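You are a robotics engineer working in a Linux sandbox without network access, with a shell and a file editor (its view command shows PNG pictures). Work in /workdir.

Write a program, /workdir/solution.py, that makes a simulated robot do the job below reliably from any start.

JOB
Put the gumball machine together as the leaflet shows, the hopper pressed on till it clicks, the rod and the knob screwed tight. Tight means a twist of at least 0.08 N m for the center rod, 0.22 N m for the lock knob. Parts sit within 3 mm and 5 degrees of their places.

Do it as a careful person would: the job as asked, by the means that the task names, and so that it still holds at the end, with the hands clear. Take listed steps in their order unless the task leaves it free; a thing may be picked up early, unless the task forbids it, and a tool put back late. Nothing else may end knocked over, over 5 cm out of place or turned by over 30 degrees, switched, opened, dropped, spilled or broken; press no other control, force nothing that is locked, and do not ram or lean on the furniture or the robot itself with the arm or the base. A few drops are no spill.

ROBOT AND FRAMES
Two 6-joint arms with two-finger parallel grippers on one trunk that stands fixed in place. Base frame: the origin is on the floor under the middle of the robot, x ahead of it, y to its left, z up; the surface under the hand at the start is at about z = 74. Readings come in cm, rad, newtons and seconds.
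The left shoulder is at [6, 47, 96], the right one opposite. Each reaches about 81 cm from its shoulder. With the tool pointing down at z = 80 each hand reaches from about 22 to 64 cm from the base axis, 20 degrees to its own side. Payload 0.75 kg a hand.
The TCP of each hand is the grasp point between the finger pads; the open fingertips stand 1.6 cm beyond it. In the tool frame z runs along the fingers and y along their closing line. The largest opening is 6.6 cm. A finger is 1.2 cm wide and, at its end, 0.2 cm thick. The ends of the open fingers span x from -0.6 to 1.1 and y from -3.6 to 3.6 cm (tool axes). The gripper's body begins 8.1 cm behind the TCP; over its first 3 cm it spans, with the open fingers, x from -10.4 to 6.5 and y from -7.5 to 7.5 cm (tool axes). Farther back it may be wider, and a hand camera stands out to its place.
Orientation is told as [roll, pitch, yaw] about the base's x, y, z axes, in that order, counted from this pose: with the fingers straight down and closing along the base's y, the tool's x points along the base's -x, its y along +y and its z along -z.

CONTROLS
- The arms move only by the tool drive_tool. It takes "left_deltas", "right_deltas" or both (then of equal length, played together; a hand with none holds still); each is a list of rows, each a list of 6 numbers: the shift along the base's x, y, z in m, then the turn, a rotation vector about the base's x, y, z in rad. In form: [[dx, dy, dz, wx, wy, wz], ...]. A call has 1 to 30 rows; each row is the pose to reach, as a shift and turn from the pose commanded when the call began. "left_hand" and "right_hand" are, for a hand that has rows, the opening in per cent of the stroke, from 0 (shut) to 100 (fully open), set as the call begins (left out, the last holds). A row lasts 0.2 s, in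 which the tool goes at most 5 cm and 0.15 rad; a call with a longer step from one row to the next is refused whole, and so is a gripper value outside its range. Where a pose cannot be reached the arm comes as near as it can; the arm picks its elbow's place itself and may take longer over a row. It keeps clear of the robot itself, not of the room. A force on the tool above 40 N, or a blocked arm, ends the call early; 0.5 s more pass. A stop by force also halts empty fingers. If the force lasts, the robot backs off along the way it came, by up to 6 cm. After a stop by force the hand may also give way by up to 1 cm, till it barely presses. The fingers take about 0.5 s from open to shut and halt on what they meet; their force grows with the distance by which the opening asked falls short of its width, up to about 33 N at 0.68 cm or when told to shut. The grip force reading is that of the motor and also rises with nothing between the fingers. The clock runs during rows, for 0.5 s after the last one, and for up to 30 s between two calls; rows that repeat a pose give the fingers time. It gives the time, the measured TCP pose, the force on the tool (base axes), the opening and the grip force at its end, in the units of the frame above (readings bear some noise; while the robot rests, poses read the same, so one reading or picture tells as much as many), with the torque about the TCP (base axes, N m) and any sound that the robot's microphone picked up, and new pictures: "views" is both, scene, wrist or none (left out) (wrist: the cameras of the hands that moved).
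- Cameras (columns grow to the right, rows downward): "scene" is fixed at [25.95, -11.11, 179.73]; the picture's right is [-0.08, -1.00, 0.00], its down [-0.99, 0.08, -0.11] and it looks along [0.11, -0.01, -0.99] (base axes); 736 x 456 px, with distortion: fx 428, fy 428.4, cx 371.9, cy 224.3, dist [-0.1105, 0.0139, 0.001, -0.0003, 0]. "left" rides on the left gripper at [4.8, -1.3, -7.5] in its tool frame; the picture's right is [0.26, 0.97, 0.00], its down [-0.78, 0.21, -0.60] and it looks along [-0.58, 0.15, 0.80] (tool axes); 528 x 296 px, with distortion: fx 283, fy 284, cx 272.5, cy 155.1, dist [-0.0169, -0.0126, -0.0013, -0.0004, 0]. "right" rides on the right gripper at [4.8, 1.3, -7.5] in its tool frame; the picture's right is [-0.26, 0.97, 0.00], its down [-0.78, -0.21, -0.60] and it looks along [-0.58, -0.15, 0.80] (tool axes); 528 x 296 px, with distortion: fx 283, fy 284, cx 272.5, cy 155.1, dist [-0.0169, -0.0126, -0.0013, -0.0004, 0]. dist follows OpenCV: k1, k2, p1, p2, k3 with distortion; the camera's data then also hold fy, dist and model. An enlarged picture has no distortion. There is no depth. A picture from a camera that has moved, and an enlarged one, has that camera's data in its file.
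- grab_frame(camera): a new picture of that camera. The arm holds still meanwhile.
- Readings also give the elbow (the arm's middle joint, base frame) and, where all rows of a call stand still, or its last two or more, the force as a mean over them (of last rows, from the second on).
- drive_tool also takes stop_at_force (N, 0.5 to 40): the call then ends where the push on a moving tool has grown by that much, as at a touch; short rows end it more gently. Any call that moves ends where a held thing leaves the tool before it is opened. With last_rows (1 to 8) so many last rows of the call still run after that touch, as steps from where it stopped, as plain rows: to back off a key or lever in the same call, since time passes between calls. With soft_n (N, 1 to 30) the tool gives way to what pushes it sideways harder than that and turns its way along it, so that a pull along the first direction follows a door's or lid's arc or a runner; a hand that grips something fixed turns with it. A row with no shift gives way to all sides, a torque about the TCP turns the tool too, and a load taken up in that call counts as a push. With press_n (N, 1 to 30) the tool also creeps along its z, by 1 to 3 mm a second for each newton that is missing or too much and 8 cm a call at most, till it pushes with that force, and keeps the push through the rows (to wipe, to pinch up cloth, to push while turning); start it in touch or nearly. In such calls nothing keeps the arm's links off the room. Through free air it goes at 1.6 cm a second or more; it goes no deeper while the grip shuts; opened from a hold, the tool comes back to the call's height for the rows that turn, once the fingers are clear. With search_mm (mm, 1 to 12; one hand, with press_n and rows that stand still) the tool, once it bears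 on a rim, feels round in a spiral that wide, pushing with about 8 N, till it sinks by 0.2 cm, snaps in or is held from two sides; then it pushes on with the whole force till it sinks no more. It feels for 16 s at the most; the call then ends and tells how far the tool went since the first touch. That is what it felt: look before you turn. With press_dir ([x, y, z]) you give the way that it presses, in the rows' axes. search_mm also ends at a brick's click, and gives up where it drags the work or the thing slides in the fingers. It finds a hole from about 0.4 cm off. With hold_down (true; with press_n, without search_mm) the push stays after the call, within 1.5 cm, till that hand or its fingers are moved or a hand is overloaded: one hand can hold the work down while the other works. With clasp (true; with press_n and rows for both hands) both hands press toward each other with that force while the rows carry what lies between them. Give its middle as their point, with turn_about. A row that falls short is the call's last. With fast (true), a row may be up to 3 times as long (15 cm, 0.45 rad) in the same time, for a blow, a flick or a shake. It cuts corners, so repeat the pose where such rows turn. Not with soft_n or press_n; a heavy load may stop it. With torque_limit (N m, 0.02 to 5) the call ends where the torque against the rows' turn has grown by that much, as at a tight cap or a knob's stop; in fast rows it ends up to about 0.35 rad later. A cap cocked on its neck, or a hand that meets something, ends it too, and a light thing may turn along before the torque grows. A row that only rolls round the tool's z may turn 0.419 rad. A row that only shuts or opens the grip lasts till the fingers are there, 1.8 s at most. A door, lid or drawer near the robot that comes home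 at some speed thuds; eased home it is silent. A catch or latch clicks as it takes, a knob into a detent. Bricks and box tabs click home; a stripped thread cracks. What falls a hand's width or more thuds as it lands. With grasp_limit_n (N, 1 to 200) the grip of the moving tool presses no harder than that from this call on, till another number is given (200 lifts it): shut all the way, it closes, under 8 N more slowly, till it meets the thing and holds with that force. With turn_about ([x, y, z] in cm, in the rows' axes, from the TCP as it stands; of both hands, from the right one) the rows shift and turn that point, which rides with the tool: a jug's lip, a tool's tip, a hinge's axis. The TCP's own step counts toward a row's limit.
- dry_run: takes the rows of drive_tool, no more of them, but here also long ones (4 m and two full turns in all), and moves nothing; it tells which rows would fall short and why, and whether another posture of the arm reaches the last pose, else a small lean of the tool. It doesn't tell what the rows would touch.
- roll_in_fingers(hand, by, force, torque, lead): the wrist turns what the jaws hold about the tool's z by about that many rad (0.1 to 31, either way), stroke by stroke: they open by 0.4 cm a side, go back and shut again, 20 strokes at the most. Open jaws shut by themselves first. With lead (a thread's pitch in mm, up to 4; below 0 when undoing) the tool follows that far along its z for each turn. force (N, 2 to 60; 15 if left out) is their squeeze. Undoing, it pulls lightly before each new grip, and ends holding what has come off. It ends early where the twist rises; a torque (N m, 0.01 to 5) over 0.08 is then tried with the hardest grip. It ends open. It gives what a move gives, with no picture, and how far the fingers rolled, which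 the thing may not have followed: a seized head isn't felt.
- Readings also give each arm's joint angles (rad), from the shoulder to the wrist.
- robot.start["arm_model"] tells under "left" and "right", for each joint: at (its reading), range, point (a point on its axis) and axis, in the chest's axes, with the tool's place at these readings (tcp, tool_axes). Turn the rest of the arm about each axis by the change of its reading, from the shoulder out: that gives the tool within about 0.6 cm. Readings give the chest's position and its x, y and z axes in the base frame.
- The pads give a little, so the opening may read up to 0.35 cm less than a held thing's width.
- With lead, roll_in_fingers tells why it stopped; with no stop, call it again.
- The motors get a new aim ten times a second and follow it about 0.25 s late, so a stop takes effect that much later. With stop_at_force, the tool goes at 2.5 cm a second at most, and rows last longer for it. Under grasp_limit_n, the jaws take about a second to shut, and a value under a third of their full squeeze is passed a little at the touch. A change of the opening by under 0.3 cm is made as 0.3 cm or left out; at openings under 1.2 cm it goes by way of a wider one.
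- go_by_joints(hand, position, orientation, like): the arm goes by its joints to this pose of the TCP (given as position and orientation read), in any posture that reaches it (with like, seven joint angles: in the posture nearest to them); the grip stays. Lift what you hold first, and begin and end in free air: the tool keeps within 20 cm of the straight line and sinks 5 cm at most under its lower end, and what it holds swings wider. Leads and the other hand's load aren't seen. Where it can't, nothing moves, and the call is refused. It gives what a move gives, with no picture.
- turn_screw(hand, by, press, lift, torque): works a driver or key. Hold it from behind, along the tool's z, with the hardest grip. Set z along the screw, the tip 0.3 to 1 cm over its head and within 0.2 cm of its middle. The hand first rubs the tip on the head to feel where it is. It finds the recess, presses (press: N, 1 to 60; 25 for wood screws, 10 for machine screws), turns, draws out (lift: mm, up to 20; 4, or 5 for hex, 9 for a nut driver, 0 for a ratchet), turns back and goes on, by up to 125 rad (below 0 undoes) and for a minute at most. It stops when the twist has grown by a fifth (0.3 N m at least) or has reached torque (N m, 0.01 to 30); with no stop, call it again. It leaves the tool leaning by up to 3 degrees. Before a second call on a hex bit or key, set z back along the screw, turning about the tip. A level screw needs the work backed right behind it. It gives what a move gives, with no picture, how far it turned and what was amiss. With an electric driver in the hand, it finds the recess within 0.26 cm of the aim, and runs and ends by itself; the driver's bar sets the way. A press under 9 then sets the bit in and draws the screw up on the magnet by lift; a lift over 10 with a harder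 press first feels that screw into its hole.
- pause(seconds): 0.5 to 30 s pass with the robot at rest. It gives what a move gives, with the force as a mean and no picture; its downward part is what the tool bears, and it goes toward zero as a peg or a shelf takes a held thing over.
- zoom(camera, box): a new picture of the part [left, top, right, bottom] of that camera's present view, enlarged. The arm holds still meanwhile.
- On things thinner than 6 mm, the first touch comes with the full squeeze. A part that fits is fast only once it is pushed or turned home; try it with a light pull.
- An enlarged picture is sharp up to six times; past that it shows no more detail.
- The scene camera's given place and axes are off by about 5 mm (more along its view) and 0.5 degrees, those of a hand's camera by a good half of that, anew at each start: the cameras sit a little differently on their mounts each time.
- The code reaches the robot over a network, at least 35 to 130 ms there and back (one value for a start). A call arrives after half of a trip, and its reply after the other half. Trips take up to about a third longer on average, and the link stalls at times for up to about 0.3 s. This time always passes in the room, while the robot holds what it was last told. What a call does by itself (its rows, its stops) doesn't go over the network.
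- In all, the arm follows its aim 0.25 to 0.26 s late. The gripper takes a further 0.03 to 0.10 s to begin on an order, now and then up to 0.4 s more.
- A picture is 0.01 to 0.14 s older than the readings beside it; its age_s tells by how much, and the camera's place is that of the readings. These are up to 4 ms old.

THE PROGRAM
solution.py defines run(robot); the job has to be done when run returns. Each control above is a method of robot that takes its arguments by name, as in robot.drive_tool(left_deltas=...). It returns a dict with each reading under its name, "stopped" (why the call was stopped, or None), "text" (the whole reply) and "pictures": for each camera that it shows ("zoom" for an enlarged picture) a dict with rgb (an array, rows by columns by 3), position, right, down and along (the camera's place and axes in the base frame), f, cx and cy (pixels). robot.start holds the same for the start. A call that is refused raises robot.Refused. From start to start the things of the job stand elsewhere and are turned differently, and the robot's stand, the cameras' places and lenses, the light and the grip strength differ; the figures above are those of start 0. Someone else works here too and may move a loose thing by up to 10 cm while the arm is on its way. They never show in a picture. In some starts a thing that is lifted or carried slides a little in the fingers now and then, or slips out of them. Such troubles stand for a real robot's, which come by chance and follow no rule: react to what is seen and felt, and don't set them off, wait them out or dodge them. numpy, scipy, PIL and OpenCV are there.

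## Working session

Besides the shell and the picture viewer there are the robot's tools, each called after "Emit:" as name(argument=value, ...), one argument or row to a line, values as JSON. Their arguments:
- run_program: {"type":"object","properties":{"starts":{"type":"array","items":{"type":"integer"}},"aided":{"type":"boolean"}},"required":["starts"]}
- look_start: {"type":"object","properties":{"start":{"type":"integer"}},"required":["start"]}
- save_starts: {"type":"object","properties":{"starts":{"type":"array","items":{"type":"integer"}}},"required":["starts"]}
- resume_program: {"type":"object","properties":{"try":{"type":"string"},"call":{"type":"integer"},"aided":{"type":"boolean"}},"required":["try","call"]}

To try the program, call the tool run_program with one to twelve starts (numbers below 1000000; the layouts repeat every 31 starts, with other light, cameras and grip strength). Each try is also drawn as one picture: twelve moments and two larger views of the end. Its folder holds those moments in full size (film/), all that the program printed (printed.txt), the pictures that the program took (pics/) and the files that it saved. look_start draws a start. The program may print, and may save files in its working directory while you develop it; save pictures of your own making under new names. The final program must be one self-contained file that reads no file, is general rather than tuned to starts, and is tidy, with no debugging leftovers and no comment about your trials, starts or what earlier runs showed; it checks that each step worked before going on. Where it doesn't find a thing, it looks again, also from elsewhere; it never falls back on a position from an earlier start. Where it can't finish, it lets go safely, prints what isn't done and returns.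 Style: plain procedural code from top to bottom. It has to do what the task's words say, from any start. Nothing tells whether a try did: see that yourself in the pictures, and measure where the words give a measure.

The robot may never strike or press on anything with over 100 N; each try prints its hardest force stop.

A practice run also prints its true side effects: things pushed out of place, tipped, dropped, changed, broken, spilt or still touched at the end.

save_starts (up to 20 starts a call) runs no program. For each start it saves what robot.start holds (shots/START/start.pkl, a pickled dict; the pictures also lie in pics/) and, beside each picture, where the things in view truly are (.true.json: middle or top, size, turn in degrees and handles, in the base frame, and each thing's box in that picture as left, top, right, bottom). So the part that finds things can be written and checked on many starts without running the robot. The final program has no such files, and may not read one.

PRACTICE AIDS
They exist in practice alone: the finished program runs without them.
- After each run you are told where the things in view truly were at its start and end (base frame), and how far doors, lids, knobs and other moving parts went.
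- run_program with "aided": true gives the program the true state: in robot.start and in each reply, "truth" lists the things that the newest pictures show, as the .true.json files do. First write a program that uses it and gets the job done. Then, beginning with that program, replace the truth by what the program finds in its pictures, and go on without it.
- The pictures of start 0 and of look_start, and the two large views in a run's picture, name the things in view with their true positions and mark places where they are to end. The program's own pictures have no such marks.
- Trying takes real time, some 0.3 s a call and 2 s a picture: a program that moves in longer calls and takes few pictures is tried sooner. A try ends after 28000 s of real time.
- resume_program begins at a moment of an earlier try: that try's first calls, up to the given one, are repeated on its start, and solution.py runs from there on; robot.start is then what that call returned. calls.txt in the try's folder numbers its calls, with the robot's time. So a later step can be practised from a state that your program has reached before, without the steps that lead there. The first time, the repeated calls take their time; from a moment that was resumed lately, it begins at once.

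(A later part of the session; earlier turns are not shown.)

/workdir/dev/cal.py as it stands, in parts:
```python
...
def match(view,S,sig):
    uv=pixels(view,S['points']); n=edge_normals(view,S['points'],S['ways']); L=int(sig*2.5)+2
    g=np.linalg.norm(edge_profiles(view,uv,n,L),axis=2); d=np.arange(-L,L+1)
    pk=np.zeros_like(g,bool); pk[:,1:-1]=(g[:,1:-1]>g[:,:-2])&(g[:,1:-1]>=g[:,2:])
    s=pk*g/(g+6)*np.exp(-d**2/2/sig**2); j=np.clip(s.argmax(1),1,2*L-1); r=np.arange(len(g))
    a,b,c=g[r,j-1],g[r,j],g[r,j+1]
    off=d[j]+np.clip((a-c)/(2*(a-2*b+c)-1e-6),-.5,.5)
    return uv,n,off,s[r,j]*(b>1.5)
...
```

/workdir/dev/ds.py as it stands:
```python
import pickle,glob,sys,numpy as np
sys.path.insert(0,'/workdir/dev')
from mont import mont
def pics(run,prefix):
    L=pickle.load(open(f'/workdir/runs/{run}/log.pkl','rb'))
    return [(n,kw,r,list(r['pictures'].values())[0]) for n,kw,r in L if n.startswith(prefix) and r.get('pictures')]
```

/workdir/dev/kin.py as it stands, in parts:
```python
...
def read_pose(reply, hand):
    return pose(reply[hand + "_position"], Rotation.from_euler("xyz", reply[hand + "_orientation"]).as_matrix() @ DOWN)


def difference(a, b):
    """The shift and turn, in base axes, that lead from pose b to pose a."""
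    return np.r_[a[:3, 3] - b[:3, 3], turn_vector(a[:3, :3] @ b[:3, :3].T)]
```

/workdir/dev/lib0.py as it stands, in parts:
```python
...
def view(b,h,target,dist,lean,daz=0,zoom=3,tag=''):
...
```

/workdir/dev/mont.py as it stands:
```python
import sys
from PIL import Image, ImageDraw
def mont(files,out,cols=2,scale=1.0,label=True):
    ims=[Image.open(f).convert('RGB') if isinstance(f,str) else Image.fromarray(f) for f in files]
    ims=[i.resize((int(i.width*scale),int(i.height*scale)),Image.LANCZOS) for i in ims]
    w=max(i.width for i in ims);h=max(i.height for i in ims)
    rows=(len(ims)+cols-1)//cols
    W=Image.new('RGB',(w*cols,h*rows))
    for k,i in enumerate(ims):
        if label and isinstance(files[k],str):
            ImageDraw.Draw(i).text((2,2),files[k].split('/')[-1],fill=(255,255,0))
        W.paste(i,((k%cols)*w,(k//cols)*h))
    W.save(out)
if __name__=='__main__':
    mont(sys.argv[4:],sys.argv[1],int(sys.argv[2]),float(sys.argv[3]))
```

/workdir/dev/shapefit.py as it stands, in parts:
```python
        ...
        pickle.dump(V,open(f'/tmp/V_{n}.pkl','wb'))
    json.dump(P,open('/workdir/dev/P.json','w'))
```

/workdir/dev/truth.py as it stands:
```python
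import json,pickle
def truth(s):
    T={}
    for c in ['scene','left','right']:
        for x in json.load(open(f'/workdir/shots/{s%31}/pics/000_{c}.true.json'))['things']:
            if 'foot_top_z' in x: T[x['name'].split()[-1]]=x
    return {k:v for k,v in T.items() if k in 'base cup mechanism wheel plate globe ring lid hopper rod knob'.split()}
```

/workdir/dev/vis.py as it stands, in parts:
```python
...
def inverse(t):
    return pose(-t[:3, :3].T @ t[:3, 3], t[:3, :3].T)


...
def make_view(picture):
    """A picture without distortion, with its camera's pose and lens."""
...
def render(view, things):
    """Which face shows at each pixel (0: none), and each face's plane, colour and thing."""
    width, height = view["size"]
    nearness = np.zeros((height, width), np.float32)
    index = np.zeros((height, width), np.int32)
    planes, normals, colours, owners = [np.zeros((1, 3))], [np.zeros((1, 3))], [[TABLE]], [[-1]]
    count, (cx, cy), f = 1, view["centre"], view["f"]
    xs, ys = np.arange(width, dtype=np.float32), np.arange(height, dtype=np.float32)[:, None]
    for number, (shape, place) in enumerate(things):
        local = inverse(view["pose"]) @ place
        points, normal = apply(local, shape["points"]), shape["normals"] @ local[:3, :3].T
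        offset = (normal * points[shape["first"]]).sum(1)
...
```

View /tmp/a.png

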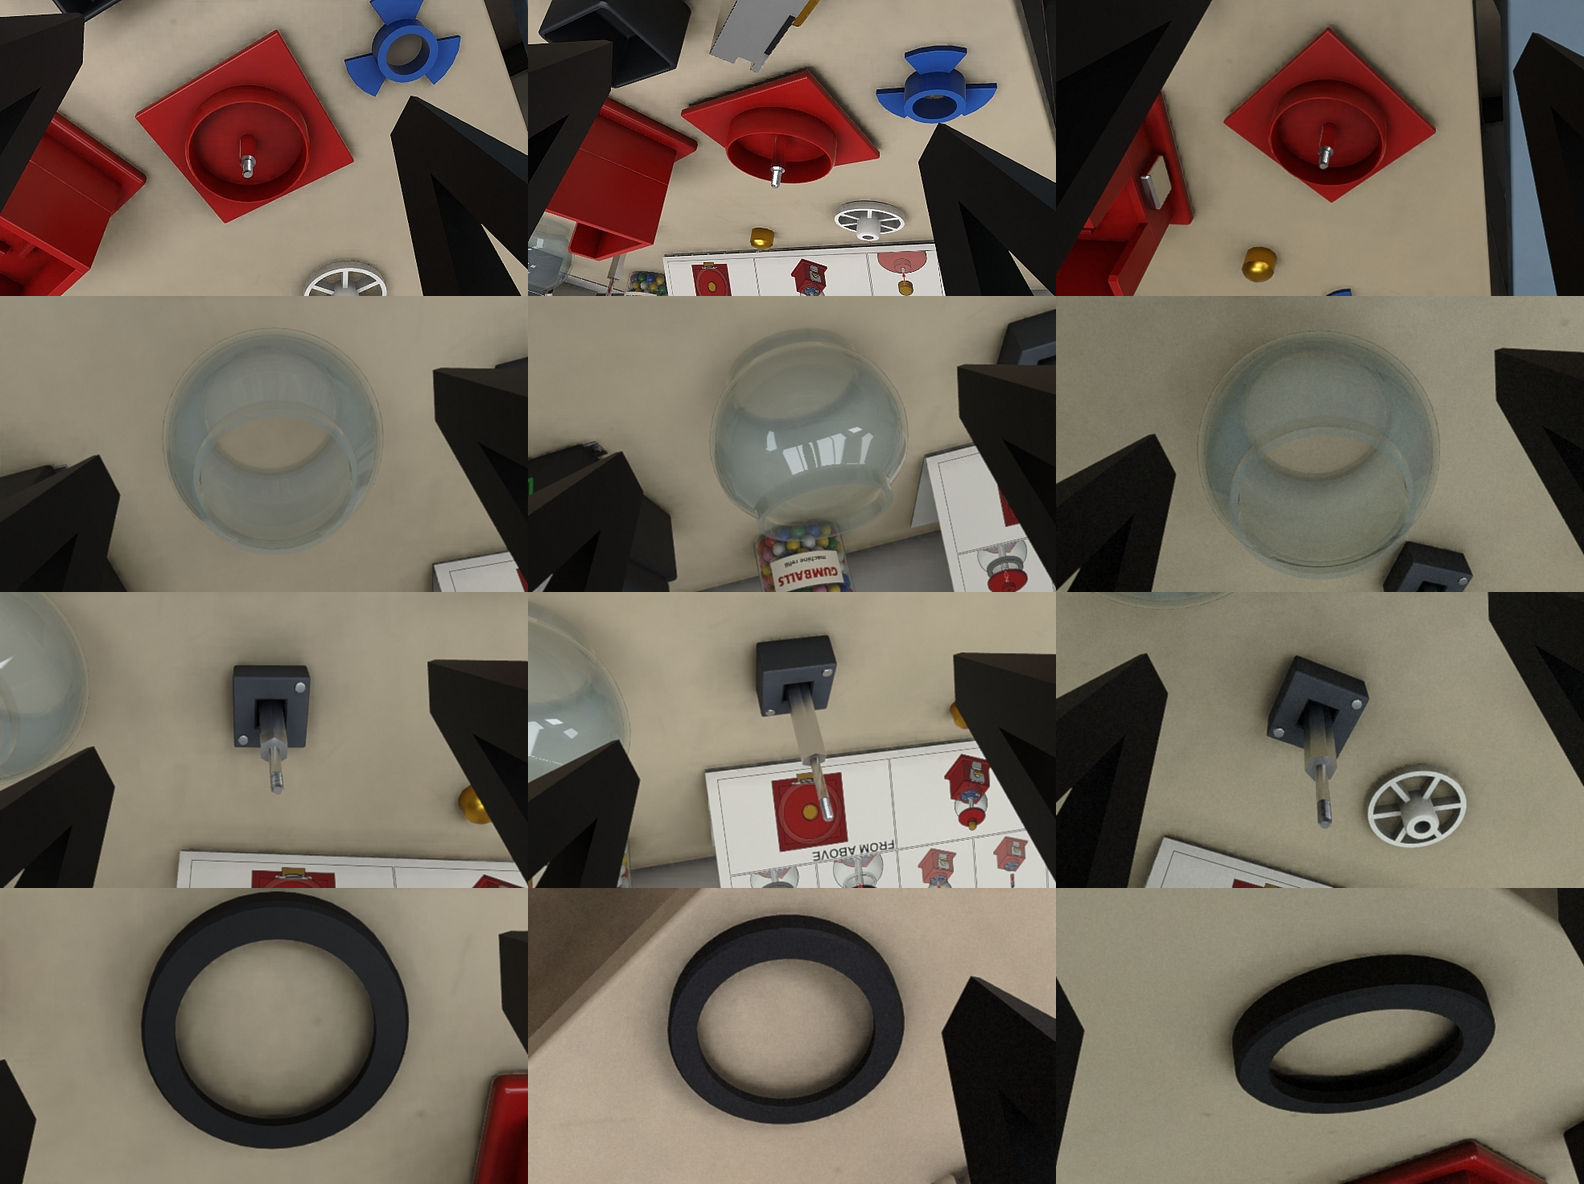

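```bash
cd /workdir && python3 -c "
import sys; sys.path.insert(0,'dev')
from cal import *
from kin import *
Z=pics('006_start8','big')
n,kw,r,p=Z[0]; print(r.keys()); print({k:v for k,v in p.items() if k!='rgb'}); print(r['text'][:600]); print(kw['state']['text'])
D=[]
for n,kw,r,p in Z:
    D.append(inverse(read_pose(kw['state'],'right'))@make_view(p)['pose'])
print(np.std([difference(d,D[0]) for d in D],0)*[10,10,10,1e3,1e3,1e3])
r=pics('006_start8','fing')[0][2]; print({k:v for k,v in r['pictures']['right'].items() if k!='rgb'})
"
```

```text
dict_keys(['stopped', 'text', '1.57 times; it has an f, cx and cy of its own', 'truth', 'pictures'])
{'position': array([ 32.27, -28.85,  95.24]), 'right': array([-0.42,  0.91,  0.09]), 'down': array([0.53, 0.16, 0.83]), 'along': array([ 0.74,  0.39, -0.55]), 'f': 445.0, 'cx': 190.9, 'cy': 226.5, 'age_s': 0.028}
1.57 times; it has an f, cx and cy of its own
clock: 10.7
left_position: [29.95, 59.93, 106.81]
left_orientation: [-0.007, 0.002, 0.398]
left_ft_force: [-0.9, -1.6, -1.0]
left_moment: [0.04, -0.05, -0.03]
left_gripper_width: 6.6
left_gripper_force: 0.1
left_joint angles: [-0.499, -0.286, 0.0, 1.845, 0.007, 1.585, -0.103]
left_elbow: [3.6, 45.69, 126.49]
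right_position: [38.61, -25.49, 89.99]
right_orientation: [-0.003, -0.36, 0.674]
right_ft_force: [-1.9, -0.8, 0.0]
right_moment: [-0.12, 0.05, 0.02]
right_gripper_width: 6.6
right_gripper_force: 0.0
right_joint angles: [0.567, 0.047, 0.0, 2.128, 0.058, 0.611, -0.148]
right_elbow: [12.19, -43.09, 125.69]
right joints allow a turn about the tool's z of: [3.142, -2.793]
chest position: [-0.0, -0.01, 96.01]
chest axes: [[1.0, 0.0, 0.0], [0.0, 1.0, 0.0], [0.0, 0.0, 1.0]]
[0.37 0.46 0.21 0.76 1.17 1.44]
{'position': array([ 25.68, -43.68, 107.98]), 'right': array([0.25, 0.97, 0.  ]), 'down': array([ 0.78, -0.21,  0.59]), 'along': array([ 0.57, -0.15, -0.81]), 'f': 283.0, 'cx': 272.5, 'cy': 155.1, 'fy': 284.0, 'dist': array([-0.02, -0.01, -0.  , -0.  ,  0.  ]), 'model': 'radial', 'age_s': 0.032}
```

```bash
mkdir -p /workdir/src && cd /workdir/src && cat > a_geometry.py <<'EOF'
"""Puts the gumball machine together.

Every part has a small 3-D model. The edges of these models are matched in the pictures, and one Kalman filter
keeps the places of the parts, the hands and the cameras. Lengths are in cm, angles in rad.
"""
import cv2
import numpy as np
from scipy.spatial.transform import Rotation

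HANDS = ("left", "right")
TABLE_Z = 74.0
UP = np.array([0.0, 0.0, 1.0])
PLAIN, RED, BLACK, STEEL, GOLD, WHITE, BLUE, GLASS, FINGER = range(9)


# ---------------------------------------------------------------- poses (4 x 4 matrices)

def turn(vector):
    return cv2.Rodrigues(np.array(vector, float))[0]


def turn_vector(rot):
    return Rotation.from_matrix(rot).as_rotvec()


def pose(place=(0, 0, 0), rot=None, yaw=0.0):
    out = np.eye(4)
    out[:3, :3] = turn([0, 0, yaw]) if rot is None else rot
    out[:3, 3] = place
    return out


def inverse(t):
    return pose(-t[:3, :3].T @ t[:3, 3], t[:3, :3].T)


def apply(t, points):
    return np.asarray(points, float) @ t[:3, :3].T + t[:3, 3]


def twist(step, pivot=np.zeros(3)):
    """The motion that turns by step[3:] about the pivot and then shifts by step[:3]."""
    rot = turn(step[3:])
    return pose(pivot - rot @ pivot + step[:3], rot)


def difference(a, b):
    """The shift and the turn that lead from pose b to pose a."""
    return np.r_[a[:3, 3] - b[:3, 3], turn_vector(a[:3, :3] @ b[:3, :3].T)]


def yaw_of(t):
    return float(np.arctan2(t[1, 0] - t[0, 1], t[0, 0] + t[1, 1]))


def tilt_of(t):
    return float(np.arccos(np.clip(t[2, 2], -1, 1)))


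def wrap(angle, period=2 * np.pi):
    return (angle + period / 2) % period - period / 2


def length(vector):
    return float(np.linalg.norm(vector))


def ramp(value, zero, one):
    return np.clip((value - zero) / (one - zero), 0, 1)


# ---------------------------------------------------------------- the arms

SHOULDER = {"left": np.array([6.0, 47.0, 96.0]), "right": np.array([6.0, -47.0, 96.0])}
LINKS = np.array([[0, 0, 0], [6, 0, 30], [0, 0, 30], [0, 0, 0], [0, 0, 0], [0, 0, 20.0]])
AXES = np.array([[0, 0, 1], [0, 1, 0], [0, 1, 0], [0, 0, 1], [0, 1, 0], [0, 0, 1.0]])
DOWN = np.diag([-1.0, 1, -1])


def forward(hand, joints):
    """The tool's pose at these joint angles, and how it shifts and turns with each of them."""
    rot, place, axes, places = np.eye(3), SHOULDER[hand], [], []
    for angle, axis, link in zip(joints, AXES, LINKS):
        axes.append(rot @ axis)
        places.append(place)
        rot = rot @ turn(axis * angle)
        place = place + rot @ link
    return pose(place, rot), np.vstack([np.cross(axes, place - np.array(places)).T, np.array(axes).T])


def wrist_of(hand, tool):
    return tool[:3, 3] - LINKS[5, 2] * tool[:3, 2] - SHOULDER[hand]


def joints_for(hand, tool):
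    wrist = wrist_of(hand, tool)
    upper, fore, span = length(LINKS[1]), length(LINKS[2]), length(wrist)
    crook = np.arctan2(LINKS[1, 0], LINKS[1, 2])
    bend = np.arccos(np.clip((span ** 2 - upper ** 2 - fore ** 2) / (2 * upper * fore), -1, 1))
    heading = np.arctan2(wrist[1], wrist[0])
    pitch = np.arctan2(length(wrist[:2]), wrist[2]) - np.arctan2(fore * np.sin(bend), upper + fore * np.cos(bend))
    m = (turn([0, 0, heading]) @ turn([0, pitch + bend, 0])).T @ tool[:3, :3]
    return np.array([heading, pitch - crook, bend + crook, np.arctan2(m[1, 2], m[0, 2]),
                     np.arccos(np.clip(m[2, 2], -1, 1)), np.arctan2(m[2, 1], -m[2, 0])])


def read_pose(reply, hand):
    return pose(reply[hand + "_position"], Rotation.from_euler("xyz", reply[hand + "_orientation"]).as_matrix() @ DOWN)


# ---------------------------------------------------------------- meshes

def loft(loops, colour, closed=False):
    """A solid through counter-clockwise loops of equal length, listed bottom, outside, top."""
    loops = np.array(loops, float)
    count, n = loops.shape[:2]
    faces = [[k * n + i, k * n + (i + 1) % n, (k + 1) % count * n + (i + 1) % n, (k + 1) % count * n + i]
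             for k in range(count - (not closed)) for i in range(n)]
    if not closed:
        faces += [list(range(n - 1, -1, -1)), list(range((count - 1) * n, count * n))]
    return {"points": loops.reshape(-1, 3), "faces": faces, "colours": [colour] * len(faces)}


def lathe(profile, colour, closed=False, sides=40):
    angles = np.arange(sides) * 2 * np.pi / sides
    return loft([[(r * np.cos(a), r * np.sin(a), z) for a in angles] for r, z in profile], colour, closed)


def prism(outline, low, high, colour):
    return loft([[(x, y, z) for x, y in outline] for z in (low, high)], colour)


def rectangle(x0, x1, y0, y1, z):
    return [(x0, y0, z), (x1, y0, z), (x1, y1, z), (x0, y1, z)]


def block(x0, x1, y0, y1, low, high, colour):
    return loft([rectangle(x0, x1, y0, y1, z) for z in (low, high)], colour)


def oblong(x, y, z, cut):
    """A level rectangle of these half sizes with its corners cut."""
    return [(a, b, z) for a, b in [(x, cut - y), (x, y - cut), (x - cut, y), (cut - x, y),
                                   (-x, y - cut), (-x, cut - y), (cut - x, -y), (x - cut, -y)]]


def moved(piece, t):
    return dict(piece, points=apply(t, piece["points"]))


def mesh(*pieces):
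    """Joins pieces and lists their face normals and their edges with the two faces at each."""
    points, faces, colours = np.zeros((0, 3)), [], []
    for piece in pieces:
        faces += [np.array(face) + len(points) for face in piece["faces"]]
        points = np.vstack([points, piece["points"]])
        colours += piece["colours"]
    normals = np.array([np.cross(points[f], points[np.roll(f, -1)]).sum(0) for f in faces])
    normals /= np.linalg.norm(normals, axis=1, keepdims=True) + 1e-12
    owner = {(a, b): k for k, f in enumerate(faces) for a, b in zip(f, np.roll(f, -1))}
    edges = np.array([(a, b, k, owner[b, a]) for (a, b), k in owner.items() if a < b])
    middle = (points.min(0) + points.max(0)) / 2
    return {"points": points, "faces": faces, "normals": normals, "edges": edges, "colours": np.array(colours),
            "first": np.array([f[0] for f in faces]), "middle": middle,
            "radius": np.linalg.norm(points - middle, axis=1).max(),
            "sharp": (normals[edges[:, 2]] * normals[edges[:, 3]]).sum(1) < 0.8}


EOF
cat > b_parts.py <<'EOF'
# ---------------------------------------------------------------- the parts (origin in the middle of the foot)

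def base_mesh():
    out, inner, slot, floor, rail = 5.2, 4.62, 2.29, 4.19, 4.73
    walls = [(slot, -out), (out, -out), (out, out), (-out, out), (-out, -out), (-slot, -out), (-slot, -inner),
             (-inner, -inner), (-inner, inner), (inner, inner), (inner, -inner), (slot, -inner)]
    return mesh(loft([oblong(6.4, 6.4, 0.05, 0.15), oblong(6.4, 6.4, 0.92, 0.15), oblong(6.21, 6.21, 1.11, 0.1)], RED),
                block(-out, out, -out, out, 1.11, floor, RED), prism(walls, floor, 9.0, RED),
                block(-slot, slot, -out, -inner, floor, 4.48, RED),
                block(2.75, 2.98, -1.41, 3.0, floor, rail, RED), block(-2.98, -2.75, -1.41, 3.0, floor, rail, RED),
                block(-2.05, 2.05, -2.05, -1.82, floor, rail, RED), block(-2.05, 2.05, 3.29, 3.51, floor, rail, RED),
                block(-1.5, 1.5, -5.75, -out, 1.4, 3.85, STEEL))


def cup_mesh():
    return mesh(loft([oblong(2.5, 2.4, 0, 0.15), oblong(2.5, 2.4, 3.8, 0.15), oblong(2.29, 2.19, 3.8, 0.05),
                      oblong(2.29, 2.19, 0.2, 0.05)], BLACK))


def mechanism_mesh():
    half = [(2.8, -0.74), (2.8, -0.39), (2.17, -0.39), (2.17, 0.39), (2.75, 0.39), (2.75, 1.53)]
    return mesh(prism(half + [(-x, y) for x, y in half[::-1]], 0, 4.5, STEEL),
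                block(-1.67, 1.67, -2.04, -1.28, 1.47, 2.06, GOLD), block(-1.28, 1.28, -0.7, -0.48, 4.4, 4.51, BLACK))


def hopper_mesh():
    return mesh(block(-5.2, 5.2, -5.2, 5.2, 0.64, 1.08, RED), block(-4.5, 4.5, -4.5, 4.5, 0, 0.64, RED),
                lathe([(3.62, 1.08), (3.9, 1.08), (3.9, 2.6), (3.75, 2.93), (3.62, 2.93)], RED, True),
                lathe([(0.48, 1.08), (0.48, 3.67)], RED, sides=16), lathe([(0.3, 3.67), (0.3, 5.0)], STEEL, sides=16))


def wheel_mesh():
    return mesh(lathe([(3.04, 0), (3.4, 0), (3.4, 0.89), (3.04, 0.89)], WHITE, True),
                lathe([(0.55, 0), (1.07, 0), (1.07, 2.5), (0.55, 2.5)], WHITE, True, 24),
                *[moved(block(1.0, 3.06, -0.2, 0.2, 0, 0.89, WHITE), pose(yaw=k * np.pi / 3)) for k in range(6)])


def plate_mesh():
    angles = np.linspace(0, 0.99, 6)
    blade = [(3.4 * np.cos(a), 3.4 * np.sin(a)) for a in angles] + [(1.5 * np.cos(a), 1.5 * np.sin(a)) for a in angles[::-1]]
    return mesh(lathe([(1.22, 0), (1.7, 0), (1.7, 1.6), (1.22, 1.6)], BLUE, True, 32),
                *[moved(prism(blade, 0, 0.34, BLUE), pose(yaw=k * 2 * np.pi / 3)) for k in range(3)])


def rod_mesh():
    return mesh(lathe([(0.8, 0), (0.8, 7.0)], STEEL, sides=6), lathe([(0.3, 7.0), (0.3, 11.0)], STEEL, sides=16))


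def stand_mesh():
    return mesh(loft([oblong(2.6, 2.6, 0, 0.08), oblong(2.6, 2.6, 2.5, 0.08), oblong(1.04, 1.04, 2.5, 0.01),
                      oblong(1.04, 1.04, 0.4, 0.01)], BLACK))


def globe_mesh():
    ball = [(5.95 * np.cos(a), 4.7 + 5.95 * np.sin(a)) for a in np.linspace(-0.7, 0.78, 13)]
    return mesh(lathe([(4.0, 0), (4.3, 0)] + ball + [(3.85, 9.6), (3.6, 9.6)], GLASS, True, 48))


def ring_mesh():
    return mesh(lathe([(4.0, 0), (4.4, 0), (4.4, 1.2), (3.32, 1.2), (3.32, 0.78), (4.0, 0.78)], BLACK, True, 48))


def lid_mesh():
    return mesh(lathe([(0.39, 0), (4.85, 0), (4.85, 0.25), (4.38, 0.96), (1.585, 1.79), (1.585, 3.1), (0.39, 3.1)],
                      RED, True, 48))


def knob_mesh():
    return mesh(lathe([(1.4, 0), (1.4, 1.4), (1.22, 1.75), (0.61, 2.1)], GOLD, sides=24))


def finger_mesh(opening, whole):
    """Both fingers in the tool's frame: their wedges alone, or whole."""
    sections = [(-3.2, -2.24, 1.46, 0.5, 2.33), (1.6, -0.5, 0.5, 0.0, 0.16)]
    if whole:
        sections = [(-6.2, -3.3, 2.7, 0.8, 2.9), (-5.2, -3.0, 2.8, 0.7, 2.9), (-4.0, -2.55, 2.2, 0.58, 2.6)] + sections
    spans = lambda side, near, far: sorted((side * (opening / 2 + near), side * (opening / 2 + far)))
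    return mesh(*[loft([rectangle(TIP_X + x0, TIP_X + x1, *spans(side, near, far), z) for z, x0, x1, near, far in sections], FINGER)
                  for side in (1, -1)])


TIP_X = 0.25
MESHES = {"base": base_mesh(), "cup": cup_mesh(), "mechanism": mechanism_mesh(), "hopper": hopper_mesh(),
          "wheel": wheel_mesh(), "plate": plate_mesh(), "rod": rod_mesh(), "globe": globe_mesh(), "ring": ring_mesh(),
          "lid": lid_mesh(), "knob": knob_mesh(), "stand": stand_mesh()}


EOF
cat > c_pictures.py <<'EOF'
# ---------------------------------------------------------------- pictures

SHADES = np.array([[170, 170, 170], [130, 25, 30], [35, 35, 35], [170, 170, 170], [170, 130, 40], [170, 170, 170],
                   [35, 70, 130], [170, 170, 170], [25, 25, 25]], np.float32)


def camera_pose(picture):
    u, _, vt = np.linalg.svd(np.array([picture["right"], picture["down"], picture["along"]], float).T)
    return pose(picture["position"], u @ vt)


def make_view(picture, camera):
    """A picture without distortion, with its lens and with how much each pixel looks like each material."""
    rgb, f, cx, cy = picture["rgb"], picture["f"], picture["cx"], picture["cy"]
    if picture.get("dist") is not None:
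        lens = np.array([[f, 0, cx], [0, picture.get("fy", f), cy], [0, 0, 1.0]])
        plain = np.array([[f, 0, cx], [0, f, cy], [0, 0, 1.0]])
        maps = cv2.initUndistortRectifyMap(lens, np.array(picture["dist"], float), None, plain, rgb.shape[1::-1], cv2.CV_32FC1)
        rgb = cv2.remap(rgb, *maps, cv2.INTER_CUBIC, borderMode=cv2.BORDER_REPLICATE)
    image = cv2.GaussianBlur(rgb.astype(np.float32), (0, 0), 0.8)
    r, g, b = image.transpose(2, 0, 1)
    gold = ramp((g - b) / (g + b + 20), 0.16, 0.3)
    red = ramp((r - g) / (r + g + 20), 0.08, 0.22) * (1 - gold)
    blue = ramp((b - r) / (b + r + 20), 0.08, 0.25)
    grey, bright = 1 - np.maximum(np.maximum(red, gold), blue), image.max(2)
    black, anything = grey * ramp(bright, 135, 85), np.ones_like(r)
    looks = np.array([anything, red, black, anything, gold, grey * ramp(bright, 35, 70), blue, anything, black])
    return {"rgb": rgb, "image": image, "looks": looks, "camera": camera, "pose": camera_pose(picture), "f": f,
            "centre": np.array([cx, cy], float), "size": np.array(rgb.shape[1::-1])}


def pixels(view, points):
    local = apply(inverse(view["pose"]), points)
    return local[..., :2] / np.maximum(local[..., 2:], 0.3) * view["f"] + view["centre"]


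def on_level(view, uv, z):
    """Where the rays through these pixels meet the level z."""
    flat = (np.asarray(uv, float) - view["centre"]) / view["f"]
    ray = np.concatenate([flat, np.ones(flat.shape[:-1] + (1,))], -1) @ view["pose"][:3, :3].T
    return view["pose"][:3, 3] + ray * (z - view["pose"][2, 3]) / ray[..., 2:]


def render(view, things):
    """Which face shows at each pixel (0: none), and each face's plane, normal, material and thing."""
    width, height = view["size"]
    nearness, index = np.zeros((height, width), np.float32), np.zeros((height, width), np.int32)
    planes, normals, colours, owners = [np.zeros((1, 3))], [np.zeros((1, 3))], [[PLAIN]], [[-1]]
    count, (cx, cy), f = 1, view["centre"], view["f"]
    xs, ys = np.arange(width, dtype=np.float32), np.arange(height, dtype=np.float32)[:, None]
    to_pixels = np.array([[1 / f, 0, -cx / f], [0, 1 / f, -cy / f], [0, 0, 1]])
    for number, (shape, place) in enumerate(things):
        local = inverse(view["pose"]) @ place
        points, normal = apply(local, shape["points"]), shape["normals"] @ local[:3, :3].T
        offset = (normal * points[shape["first"]]).sum(1)
        plane = normal / np.minimum(offset, -1e-6)[:, None] @ to_pixels
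        uv = np.clip(points[:, :2] / np.maximum(points[:, 2:], 0.3) * f + view["centre"], -3e4, 3e4)
        fine = np.round(uv * 16).astype(np.int32)
        for k in np.flatnonzero((offset < -1e-3) & (shape["colours"] != GLASS)):
            face = shape["faces"][k]
            x0, y0, w, h = cv2.boundingRect(fine[face] >> 4)
            x1, y1, x0, y0 = min(x0 + w + 1, width), min(y0 + h + 1, height), max(x0, 0), max(y0, 0)
            if x1 <= x0 or y1 <= y0:
                continue
            mask = np.zeros((y1 - y0, x1 - x0), np.uint8)
            cv2.fillPoly(mask, [fine[face] - np.int32([x0 * 16, y0 * 16])], 1, shift=4)
            a, b, c = plane[k].tolist()
            near = np.minimum(a * xs[x0:x1] + (b * ys[y0:y1] + c), 1 / max(points[face, 2].min(), 0.3))
            mask = mask.view(bool) & (near > nearness[y0:y1, x0:x1])
            nearness[y0:y1, x0:x1][mask] = near[mask]
            index[y0:y1, x0:x1][mask] = count + k
        count += len(plane)
        planes.append(plane)
        normals.append(normal)
        colours.append(shape["colours"])
        owners.append([number] * len(plane))
    return {"index": index, "nearness": nearness, "planes": np.vstack(planes), "normals": np.vstack(normals),
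            "colours": np.concatenate(colours), "owners": np.concatenate(owners)}


def edge_normals(view, points, ways):
    way = pixels(view, points + 0.01 * ways) - pixels(view, points)
    return way[:, ::-1] * [1, -1] / (np.linalg.norm(way, axis=1, keepdims=True) + 1e-9)


def edge_samples(view, shape, place, others, margin=5):
    """Points on the edges of a thing that the camera should see, with their directions and the materials beside them."""
    drawn = render(view, [(shape, place)] + others)
    points = apply(place, shape["points"])
    facing = ((shape["normals"] @ place[:3, :3].T) * (view["pose"][:3, 3] - points[shape["first"]])).sum(1) > 0
    a, b, f1, f2 = shape["edges"].T
    glass = shape["colours"][0] == GLASS
    edges = np.flatnonzero((facing[f1] != facing[f2]) | (shape["sharp"] & (facing[f1] | glass)))
    corners = pixels(view, points)
    sizes = np.minimum(np.linalg.norm(corners[a[edges]] - corners[b[edges]], axis=1), 2000)
    sizes /= np.clip(sizes.sum() / 500, 2, 5)
    ends = np.cumsum(sizes)
    marks = np.arange(0.5, ends[-1])
    which = np.searchsorted(ends, marks)
    share, edges = 1 - (ends[which] - marks) / sizes[which], edges[which]
    ways = points[b[edges]] - points[a[edges]]
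    points = points[a[edges]] + ways * share[:, None]
    ways /= np.linalg.norm(ways, axis=1, keepdims=True)
    uv, depth = pixels(view, points), apply(inverse(view["pose"]), points)[:, 2]
    keep = ((uv > 5) & (uv < view["size"] - 6)).all(1) & (depth > 2)
    uv, normals = np.clip(uv, 5, view["size"] - 6), edge_normals(view, points, ways)
    at = lambda picture, spots: picture[tuple(np.round(spots).astype(int).T[::-1])]
    sides = [at(drawn["index"], uv + side * normals) for side in (-2, 2)]
    gaps = [1 / np.maximum((drawn["planes"][s, :2] * uv).sum(1) + drawn["planes"][s, 2], 1e-4) - depth for s in sides]
    colours = np.column_stack([drawn["colours"][s] for s in sides])
    cover = np.where(drawn["owners"][drawn["index"]] > 0, drawn["nearness"], 0).astype(np.float32)
    keep &= np.minimum(*gaps) > -0.25
    keep &= at(cv2.erode(drawn["nearness"], np.ones((3, 3), np.uint8)), uv) * (depth - 0.25) < 1
    keep &= at(cv2.dilate(cover, np.ones((2 * margin + 1,) * 2, np.uint8)), uv) * (depth - 0.6) < 1
    keep &= (((drawn["normals"][sides[0]] * drawn["normals"][sides[1]]).sum(1) < 0.85) | (np.abs(gaps[0] - gaps[1]) > 0.2)
             | (colours[:, 0] != colours[:, 1]) | glass)
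    keep &= ~np.isin(colours, (BLACK, FINGER)).all(1) | (colours == BLACK).all(1)
    return {"points": points[keep], "ways": ways[keep], "colours": colours[keep], "edges": edges[keep], "share": share[keep]}


def edge_merit(view, colours, before, after, step):
    """How well each colour step (0 to 1) suits an edge with these materials at the pixels before and after it."""
    spot = lambda uv: np.clip(uv + 0.5, 0, view["size"] - 1).astype(int).T[::-1]
    (v0, u0), (v1, u1) = spot(before), spot(after)
    looks = view["looks"][colours[:, 0], v0, u0] * view["looks"][colours[:, 1], v1, u1]
    if step is None:
        step = view["image"][v1, u1] - view["image"][v0, u0]
    else:
        step = step.swapaxes(0, 1)
    size = np.sqrt((step * step).sum(-1))
    wrong = (step * (SHADES[colours[:, 1]] - SHADES[colours[:, 0]])).sum(-1) < 0
    half = np.where(colours[:, 0] == colours[:, 1], 10, np.where(SHADES[colours[:, 0], 1] == SHADES[colours[:, 1], 1], 12, 30))
    return (size / (size + half) * (0.1 + 0.9 * looks) * (1 - 0.8 * wrong)).T


def match_edges(view, edges, width):
    """For each edge point: its normal, how far along that the picture's edge lies, and the merit of the match."""
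    uv, normals = pixels(view, edges["points"]), edge_normals(view, edges["points"], edges["ways"])
    reach = int(2.5 * width) + 2
    line = uv[:, None] + np.arange(-reach - 1, reach + 2)[None, :, None] * normals[:, None]
    shade = 0
    for side in (-1.5, 0, 1.5):
        spots = (line + side * (normals[:, ::-1] * [1, -1])[:, None]).astype(np.float32)
        shade = shade + cv2.remap(view["image"], spots[..., 0], spots[..., 1], cv2.INTER_LINEAR, borderMode=cv2.BORDER_REPLICATE) / 3
    step, line = shade[:, 2:] - shade[:, :-2], line[:, 1:-1]
    size, offsets = np.linalg.norm(step, axis=2), np.arange(-reach, reach + 1)
    merit = edge_merit(view, edges["colours"], line - 2.5 * normals[:, None], line + 2.5 * normals[:, None], step * 1.6)
    merit = merit[:, 1:-1] * (size[:, 1:-1] > size[:, :-2]) * (size[:, 1:-1] >= size[:, 2:])
    merit *= np.exp(-0.5 * (offsets[1:-1] / width) ** 2)
    rows, best = np.arange(len(uv)), merit.argmax(1)
    a, b, c = (size[rows, best + k] for k in range(3))
    return normals, offsets[best + 1] + np.clip((a - c) / (2 * (a - 2 * b + c) - 1e-6), -0.5, 0.5), merit[rows, best]


def pixel_rates(view, points, normals, pivot):
    """How far each point's image moves along its normal for a small shift and turn about the pivot."""
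    local = apply(inverse(view["pose"]), points)
    rate = np.column_stack([normals, -(normals * local[:, :2]).sum(1) / local[:, 2]]) * view["f"] / local[:, 2:]
    rate = rate @ view["pose"][:3, :3].T
    return np.hstack([rate, np.cross(points - pivot, rate)])


def shifted(edges, motion):
    return dict(edges, points=apply(motion, edges["points"]), ways=edges["ways"] @ motion[:3, :3].T)


def search_pose(view, edges, pivot, doubt):
    """A few distinct steps, drawn from the doubt about a thing's pose, that bring its edges near those in the picture."""
    few = slice(None, None, 1 + len(edges["points"]) // 130)
    points, colours = edges["points"][few], edges["colours"][few]
    uv, normals = pixels(view, points), edge_normals(view, points, edges["ways"][few])
    root = np.linalg.cholesky(doubt)
    rates = np.stack([pixel_rates(view, points, np.tile(axis, (len(uv), 1)), pivot) for axis in np.eye(2)], 1) @ root
    _, spread, axes = np.linalg.svd(rates.reshape(-1, 6) / np.sqrt(len(uv)), full_matrices=False)
    rates, root = rates @ axes.T, root @ axes.T
    if spread[0] < 1.5:
        return [np.zeros(6)]
    gap = 2.0
    while np.prod(1 + 3 * spread / gap) > 1500:
        gap *= 1.2
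    random = np.random.default_rng(0)
    draws = random.normal(size=(int(np.prod(1 + 3 * spread / gap) * 2) + 100, 6)) * 1.3 * np.minimum(spread / gap, 1)
    for narrowing in range(4):
        spots = uv[:, None] + (rates @ draws.T).transpose(0, 2, 1)
        merit = edge_merit(view, colours, spots - gap * normals[:, None], spots + gap * normals[:, None], None)
        order = np.argsort((draws ** 2).sum(1) / 250 - merit.mean(0))[:300]
        best = []
        while len(order) and len(best) < (8, 6, 4, 3)[narrowing]:
            best.append(draws[order[0]])
            order = order[np.linalg.norm((draws[order] - best[-1]) * spread, axis=1) > 1.5 * gap]
        draws = np.vstack([best] + [draw + random.normal(size=(60, 6)) * np.minimum(0.45 * gap / spread, 0.7) for draw in best])
        gap = max(2.0, 0.6 * gap)
    return [root @ draw for draw in best]


def refine_pose(view, edges, pivot, doubt, step, widths):
    """Fits edge points to the picture. Gives the step, what the picture tells about it, and the merit of the fit."""
    for width in widths:
        now = shifted(edges, twist(step, pivot))
        normals, offsets, merit = match_edges(view, now, width)
        rates = pixel_rates(view, now["points"], normals, pivot + step[:3])
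        blur = 0.02 * view["f"] / length(pivot - view["pose"][:3, 3])
        weights = merit / (0.15 * width ** 2 + blur ** 2) * min(1, 40 / len(merit))
        told = rates.T @ (rates * weights[:, None])
        pull = rates.T @ (weights * offsets) + told @ step
        step = np.linalg.solve(told + np.linalg.inv(doubt), pull)
    return {"step": step, "told": told, "pull": pull, "merit": merit.mean(), "count": len(merit),
            "surprise": step @ np.linalg.solve(doubt, step)}


def fit_pose(view, shape, place, doubt, others):
    """Where a thing lies in a picture, as a step about its middle from the expected place; None if it is out of sight."""
    pivot = apply(place, shape["middle"])
    edges = edge_samples(view, shape, place, others)
    if len(edges["points"]) < 15:
        return None
    fits = [refine_pose(view, edges, pivot, doubt, step, (3, 3, 2, 2, 1.5)) for step in search_pose(view, edges, pivot, doubt)]
    step = max(fits, key=lambda fit: fit["merit"] - fit["surprise"] / 250)["step"]
    edges = edge_samples(view, shape, twist(step, pivot) @ place, others)
    if len(edges["points"]) < 15:
        return None
    return refine_pose(view, shifted(edges, inverse(twist(step, pivot))), pivot, doubt, step, (2, 2, 1.5, 1.5, 1.5))


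EOF
cat > d_filter.py <<'EOF'
# ---------------------------------------------------------------- the filter: frames that hang on one another

FRAMES = ["table", "scene", "left", "right", "left eye", "right eye", "left joints", "right joints"] + list(MESHES)
SLOT = {name: slice(6 * k, 6 * k + 6) for k, name in enumerate(FRAMES)}
SAG = np.array([0.07, 0.07, 0.07, 0.0035, 0.0035, 0.0035])


def new_world(robot):
    start = robot.start
    world = {"robot": robot, "reply": start, "parent": {}, "local": {}, "doubt": np.eye(6 * len(FRAMES)) * 1e-8,
             "offsets": {}, "read": {}, "mount": {}, "aim": {}, "bias": {}, "lens": {}}
    set_frame(world, "table", None, pose([0, 0, TABLE_Z]), [0, 0, 0.15, 0, 0, 0])
    set_frame(world, "scene", None, camera_pose(start["pictures"]["scene"]), [0.5, 0.5, 1.0, 0.009, 0.009, 0.009])
    for hand in HANDS:
        world["read"][hand] = read_pose(start, hand)
        world["aim"][hand] = pose(start[hand + "_position"], DOWN)
        world["mount"][hand] = inverse(world["read"][hand]) @ camera_pose(start["pictures"][hand])
        world["offsets"][hand], world["bias"][hand] = np.zeros(6), np.zeros(6)
        loosen(world, hand + " joints", [0.008, 0.012, 0.012, 0.035, 0.035, 0.05])
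        set_frame(world, hand, None, pose(), SAG)
        set_frame(world, hand + " eye", hand, world["mount"][hand], [0.35, 0.35, 0.35, 0.005, 0.005, 0.005])
    for camera, picture in start["pictures"].items():
        world["lens"][camera] = dict(picture, size=np.array(picture["rgb"].shape[1::-1]))
    return world


def set_frame(world, name, parent, local, spread):
    world["parent"][name], world["local"][name] = parent, local
    world["doubt"][SLOT[name]] = 0
    world["doubt"][:, SLOT[name]] = 0
    loosen(world, name, spread)


def loosen(world, name, spread):
    world["doubt"][SLOT[name], SLOT[name]] += np.diag(np.square(spread) + 1e-8)


def arm_state(world, hand):
    """The tool's pose with the joints' zero errors put right, and how it changes with them."""
    joints = joints_for(hand, world["read"][hand])
    true, rates = forward(hand, joints + world["offsets"][hand])
    return true @ inverse(forward(hand, joints)[0]) @ world["read"][hand], rates


def placed(world, name):
    parent, local = world["parent"][name], world["local"][name]
    if name in HANDS:
        return arm_state(world, name)[0] @ local
    return local if parent is None else placed(world, parent) @ local


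def rates_of(world, name, pivot):
    """How a frame shifts at the pivot, and turns, with each number of the filter's state."""
    rates = np.zeros((6, 6 * len(FRAMES)))
    while name is not None:
        place = placed(world, name)
        carry = np.eye(6)
        carry[:3, 3:] = np.cross(np.eye(3), pivot - place[:3, 3]).T
        rates[:, SLOT[name]] = carry @ np.kron(np.eye(2), place[:3, :3])
        if name in HANDS:
            rates[:, SLOT[name + " joints"]] = carry @ arm_state(world, name)[1]
        name = world["parent"][name]
    return rates


def learn(world, rates, told, pull):
    """Takes in a measurement of rates @ state, given by its information matrix and vector."""
    gain = world["doubt"] @ rates.T @ np.linalg.inv(np.eye(len(told)) + told @ rates @ world["doubt"] @ rates.T)
    step = gain @ pull
    doubt = world["doubt"] - gain @ told @ rates @ world["doubt"]
    world["doubt"] = (doubt + doubt.T) / 2
    for name in world["local"]:
        world["local"][name] = world["local"][name] @ twist(step[SLOT[name]])
    for hand in HANDS:
        world["offsets"][hand] = world["offsets"][hand] + step[SLOT[hand + " joints"]]


def hang(world, name, parent):
    """Hangs a frame on another one, leaving its place and what is known about that as they are."""
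    place = placed(world, name)
    change = np.eye(6 * len(FRAMES))
    change[SLOT[name]] = np.kron(np.eye(2), place[:3, :3].T) @ (rates_of(world, name, place[:3, 3])
                                                               - rates_of(world, parent, place[:3, 3]))
    world["doubt"] = change @ world["doubt"] @ change.T
    world["parent"][name], world["local"][name] = parent, inverse(placed(world, parent)) @ place


def note_reading(world, hand, reading):
    """Takes in a new reading of a hand's pose; the farther it has moved, the less is known of its sag."""
    step = difference(reading, world["read"][hand])
    world["read"][hand] = reading
    kept = np.exp(-(length(step[:3]) + 20 * length(step[3:])) / 25)
    world["local"][hand] = twist(kept * difference(world["local"][hand], pose()))
    world["doubt"][SLOT[hand]] *= kept
    world["doubt"][:, SLOT[hand]] *= kept
    loosen(world, hand, SAG * np.sqrt(1 - kept ** 2))


def call(world, control, **arguments):
    reply = getattr(world["robot"], control)(**arguments)
    if "right_position" in reply:
        world["reply"] = reply
        for hand in HANDS:
            note_reading(world, hand, read_pose(reply, hand))
    return reply


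# ---------------------------------------------------------------- looking

def eye_of(camera):
    return camera if camera == "scene" else camera + " eye"


def opening(world, hand):
    return world["reply"][hand + "_gripper_width"]


def snap(world, camera, points=None):
    """A new picture, enlarged on these points if any are given."""
    if points is None:
        return make_view(call(world, "grab_frame", camera=camera)["pictures"][camera], camera)
    lens = world["lens"][camera]
    local = apply(inverse(placed(world, eye_of(camera))), points)
    flat = local[:, :2] / np.maximum(local[:, 2:], 1)
    uv = np.clip(flat * (1 + lens["dist"][0] * np.minimum((flat ** 2).sum(1, keepdims=True), 1)) * lens["f"]
                 + [lens["cx"], lens["cy"]], 0, lens["size"])
    half = lens["size"] / 2 * np.clip(((uv.max(0) - uv.min(0) + 16) / lens["size"]).max(), 1 / 6, 0.98)
    middle = np.clip((uv.min(0) + uv.max(0)) / 2, half, lens["size"] - half)
    box = [int(value) for value in np.r_[middle - half, middle + half]]
    return make_view(call(world, "zoom", camera=camera, box=box)["pictures"]["zoom"], camera)


def outline(world, name, extra=0.0):
    """Points all round a part, pushed outward by the extra distance."""
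    shape = MESHES[name]
    spokes = shape["points"][::1 + len(shape["points"]) // 100] - shape["middle"]
    return apply(placed(world, name), shape["middle"] + spokes * (1 + extra / np.linalg.norm(spokes, axis=1, keepdims=True)))


def in_the_way(world, view, name, shape, place):
    """The other things that show near a thing in a picture."""
    things = [(MESHES[other], placed(world, other)) for other in MESHES if other != name and other in world["local"]]
    eye = view["pose"][:3, 3]

    def cone(thing):
        way = apply(thing[1], thing[0]["middle"]) - eye
        return way / length(way), np.arcsin(min(thing[0]["radius"] / length(way), 1))

    way, width = cone((shape, place))
    things = [thing for thing in things if np.arccos(np.clip(cone(thing)[0] @ way, -1, 1)) < cone(thing)[1] + width]
    return things + [(finger_mesh(opening(world, hand), True), placed(world, hand)) for hand in HANDS if hand != name]


def measure(world, view, name):
    """Fits a part, or a hand's fingers, to a picture, without changing what is known."""
    view["pose"], place = placed(world, eye_of(view["camera"])), placed(world, name)
    shape = finger_mesh(opening(world, name), False) if name in HANDS else MESHES[name]
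    pivot = apply(place, shape["middle"])
    rates = rates_of(world, name, pivot) - rates_of(world, eye_of(view["camera"]), pivot)
    doubt = rates @ world["doubt"] @ rates.T + 1e-8 * np.eye(6)
    if name in HANDS:
        others = [(mesh(block(-4, 4, -9, 9, -3.3, -3.0, FINGER)), place)] * 0
    else:
        others = in_the_way(world, view, name, shape, place)
    fit = fit_pose(view, shape, place, doubt, others)
    return fit and dict(fit, rates=rates)


def observe(world, view, name):
    """Learns from a picture where a thing is. Tells whether it was seen."""
    fit = measure(world, view, name)
    seen = fit is not None and fit["merit"] > LEAST_MERIT.get(name, 0.3) and fit["surprise"] < 40
    if seen:
        learn(world, fit["rates"], fit["told"], fit["pull"])
    return seen


LEAST_MERIT = {"globe": 0.15, "rod": 0.2}


EOF
cat > /workdir/dev/load.py <<'EOF'
import glob,sys,pickle,json,time
sys.path.insert(0,'/workdir/dev')
for f in sorted(glob.glob('/workdir/src/*.py')): exec(compile(open(f).read(),f,'exec'),globals())
from mont import mont
from truth import truth
np.set_printoptions(precision=2,suppress=True,linewidth=200)
def draw(view,shape,place,others,im=None,col=(0,255,0)):
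    im=view['rgb'].copy() if im is None else im
    S=edge_samples(view,shape,place,others)
    for u,v in pixels(view,S['points']): im[int(round(v)),int(round(u))]=col
    return im
def drawall(world,view,names):
    view['pose']=placed(world,eye_of(view['camera'])); im=view['rgb'].copy()
    for n in names:
        sh=finger_mesh(opening(world,n),True) if n in HANDS else MESHES[n]; T=placed(world,n)
        draw(view,sh,T,in_the_way(world,view,n,sh,T),im)
    return im
EOF
cat > /workdir/dev/t1.py <<'EOF'
exec(open('/workdir/dev/load.py').read())
class R: pass
for run in ['006_start0','006_start8','006_start5']:
  for mode in (0,1):
    L=pickle.load(open(f'/workdir/runs/{run}/log.pkl','rb')); r=R(); r.start=L[0][2]; w=new_world(r); s=int(run[-1]); tr=truth(s)
    set_frame(w,'base','table',pose(tr['base']['centre'][:2]+[0],yaw=np.radians(tr['base']['yaw'])),[.03,.03,0,0,0,.005])
    out=[]; t0=time.time(); ims=[]; last=None
    for n,kw,rep in L:
        if 'right_position' in rep:
            w['reply']=rep
            if not mode:
                for h in HANDS: note_reading(w,h,read_pose(rep,h))
        if n in('big','small','zfing'):
            h=kw['camera']; v=make_view(rep['pictures']['zoom'],h)
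            if mode: note_reading(w,h,v['pose']@inverse(w['mount'][h]))
            if n=='zfing':
                if last is None: last=1; print('  mount',difference(w['local'][h+' eye'],w['mount'][h])*[1,1,1,57,57,57],'offs',w['offsets'][h]*57,'sd',np.sqrt(np.diag(w['doubt'])[SLOT[h+' eye']][:3]),w['local']['table'][2,3])
                if opening(w,h)>2:
                    set_frame(w,h+' eye',h,w['local'][h+' eye'],[.3,.3,.3,.002,.002,.002]); f=measure(w,v,h); learn(w,f['rates'],f['told'],f['pull'])
                    if not mode: print('  fing',f['merit'],difference(w['local'][h+' eye'],w['mount'][h])*[1,1,1,57,57,57]); ims.append(drawall(w,v,[h]))
                continue
            f=measure(w,v,'base'); learn(w,f['rates'],f['told'],f['pull']); out.append(np.r_[f['merit'],f['surprise'],f['step'][:3]*10])
            if len(out) in(1,2,3): ims.append(drawall(w,v,['base',h]))
    out=np.array(out); print(run,mode,'merit',out[:,0].min(),out[:,0].mean(),'surprise',out[:24,1].mean(),out[24:,1].mean(),'step mm',out[10:24,2:].std(0),out[26:,2:].std(0),'t',(time.time()-t0)/len(out))
    if not mode: IM=ims
mont(IM,'/tmp/a.png',3,1)
EOF
python3 /workdir/dev/t1.py
```

```text
  mount [-0.61 -0.1   0.19 -0.09  0.44  0.03] offs [-0.36 -0.1   0.21  0.88 -0.06  4.24] sd [0.04 0.05 0.07] 73.89208224438494
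  fing 0.8572737290180622 [-0.7  -0.13  0.42 -0.06  0.42  0.02]
  fing 0.8082700213616231 [-0.69 -0.12  0.4  -0.04  0.4   0.03]
  fing 0.8082690289502448 [-0.67 -0.11  0.38 -0.01  0.35  0.02]
006_start0 0 merit 0.5237972239409746 0.604677885954304 surprise 1.7891048534502538 1.3185333096500909 step mm [0.56 0.48 0.35] [0.21 0.28 0.1 ] t 0.05384493264995637
  mount [-0.58 -0.17  0.14 -0.08  0.45  0.03] offs [-0.39 -0.06 -0.    0.95  0.13  4.11] sd [0.04 0.05 0.07] 73.99900776051376
006_start0 1 merit 0.5406730049255253 0.6059417166906281 surprise 1.3234172324348263 0.7629114657986573 step mm [0.51 0.36 0.26] [0.2  0.14 0.12] t 0.05252322212594454
  mount [ 0.37  0.15 -0.33  0.26  0.15 -0.01] offs [ 1.4   0.06  0.63 -2.95 -1.96 -0.49] sd [0.05 0.06 0.07] 73.67243743026155
  fing 0.8532490692356659 [ 0.23  0.12 -0.19  0.3   0.13 -0.04]
  fing 0.8294392177352821 [ 0.24  0.12 -0.19  0.31  0.1  -0.05]
  fing 0.8299747804631871 [ 0.27  0.13 -0.22  0.33  0.04 -0.05]
006_start8 0 merit 0.5656386306239765 0.595617817426527 surprise 2.4250450628699025 1.3108550724490278 step mm [0.39 0.4  0.52] [0.26 0.24 0.13] t 0.0549889470710129
  mount [ 0.32  0.1  -0.4   0.22  0.01 -0.01] offs [ 1.4  -0.02  0.51 -2.87 -1.7  -0.58] sd [0.05 0.06 0.07] 73.86961366614656
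006_start8 1 merit 0.5650242838237686 0.5961059678620407 surprise 2.401962996612814 0.9435439288974369 step mm [0.45 0.25 0.49] [0.19 0.21 0.13] t 0.05609964151851467
  mount [-0.22  0.23 -0.02  0.32  0.07  0.  ] offs [ 0.24 -0.4   0.49 -1.22 -0.8  -0.16] sd [0.04 0.06 0.07] 73.78749612889762
  fing 0.782015411153175 [-0.38  0.21 -0.06  0.3   0.05 -0.  ]
  fing 0.800684495130314 [-0.37  0.2  -0.07  0.28  0.03 -0.  ]
  fing 0.6686236906832689 [-0.34  0.2  -0.11  0.26 -0.    0.  ]
006_start5 0 merit 0.5319241283093948 0.6232830858415199 surprise 1.2193434532929384 2.089397791143484 step mm [0.41 0.41 0.32] [0.32 0.34 0.21] t 0.054922099973334644
  mount [-0.25  0.26 -0.19  0.23  0.03 -0.02] offs [ 0.19 -0.33  0.22 -1.26 -0.63 -0.23] sd [0.04 0.06 0.07] 74.04388311614242
006_start5 1 merit 0.5362768795918955 0.6243171465270271 surprise 1.146955714432513 1.498277426185525 step mm [0.35 0.38 0.23] [0.31 0.22 0.17] t 0.056936279672091125
```

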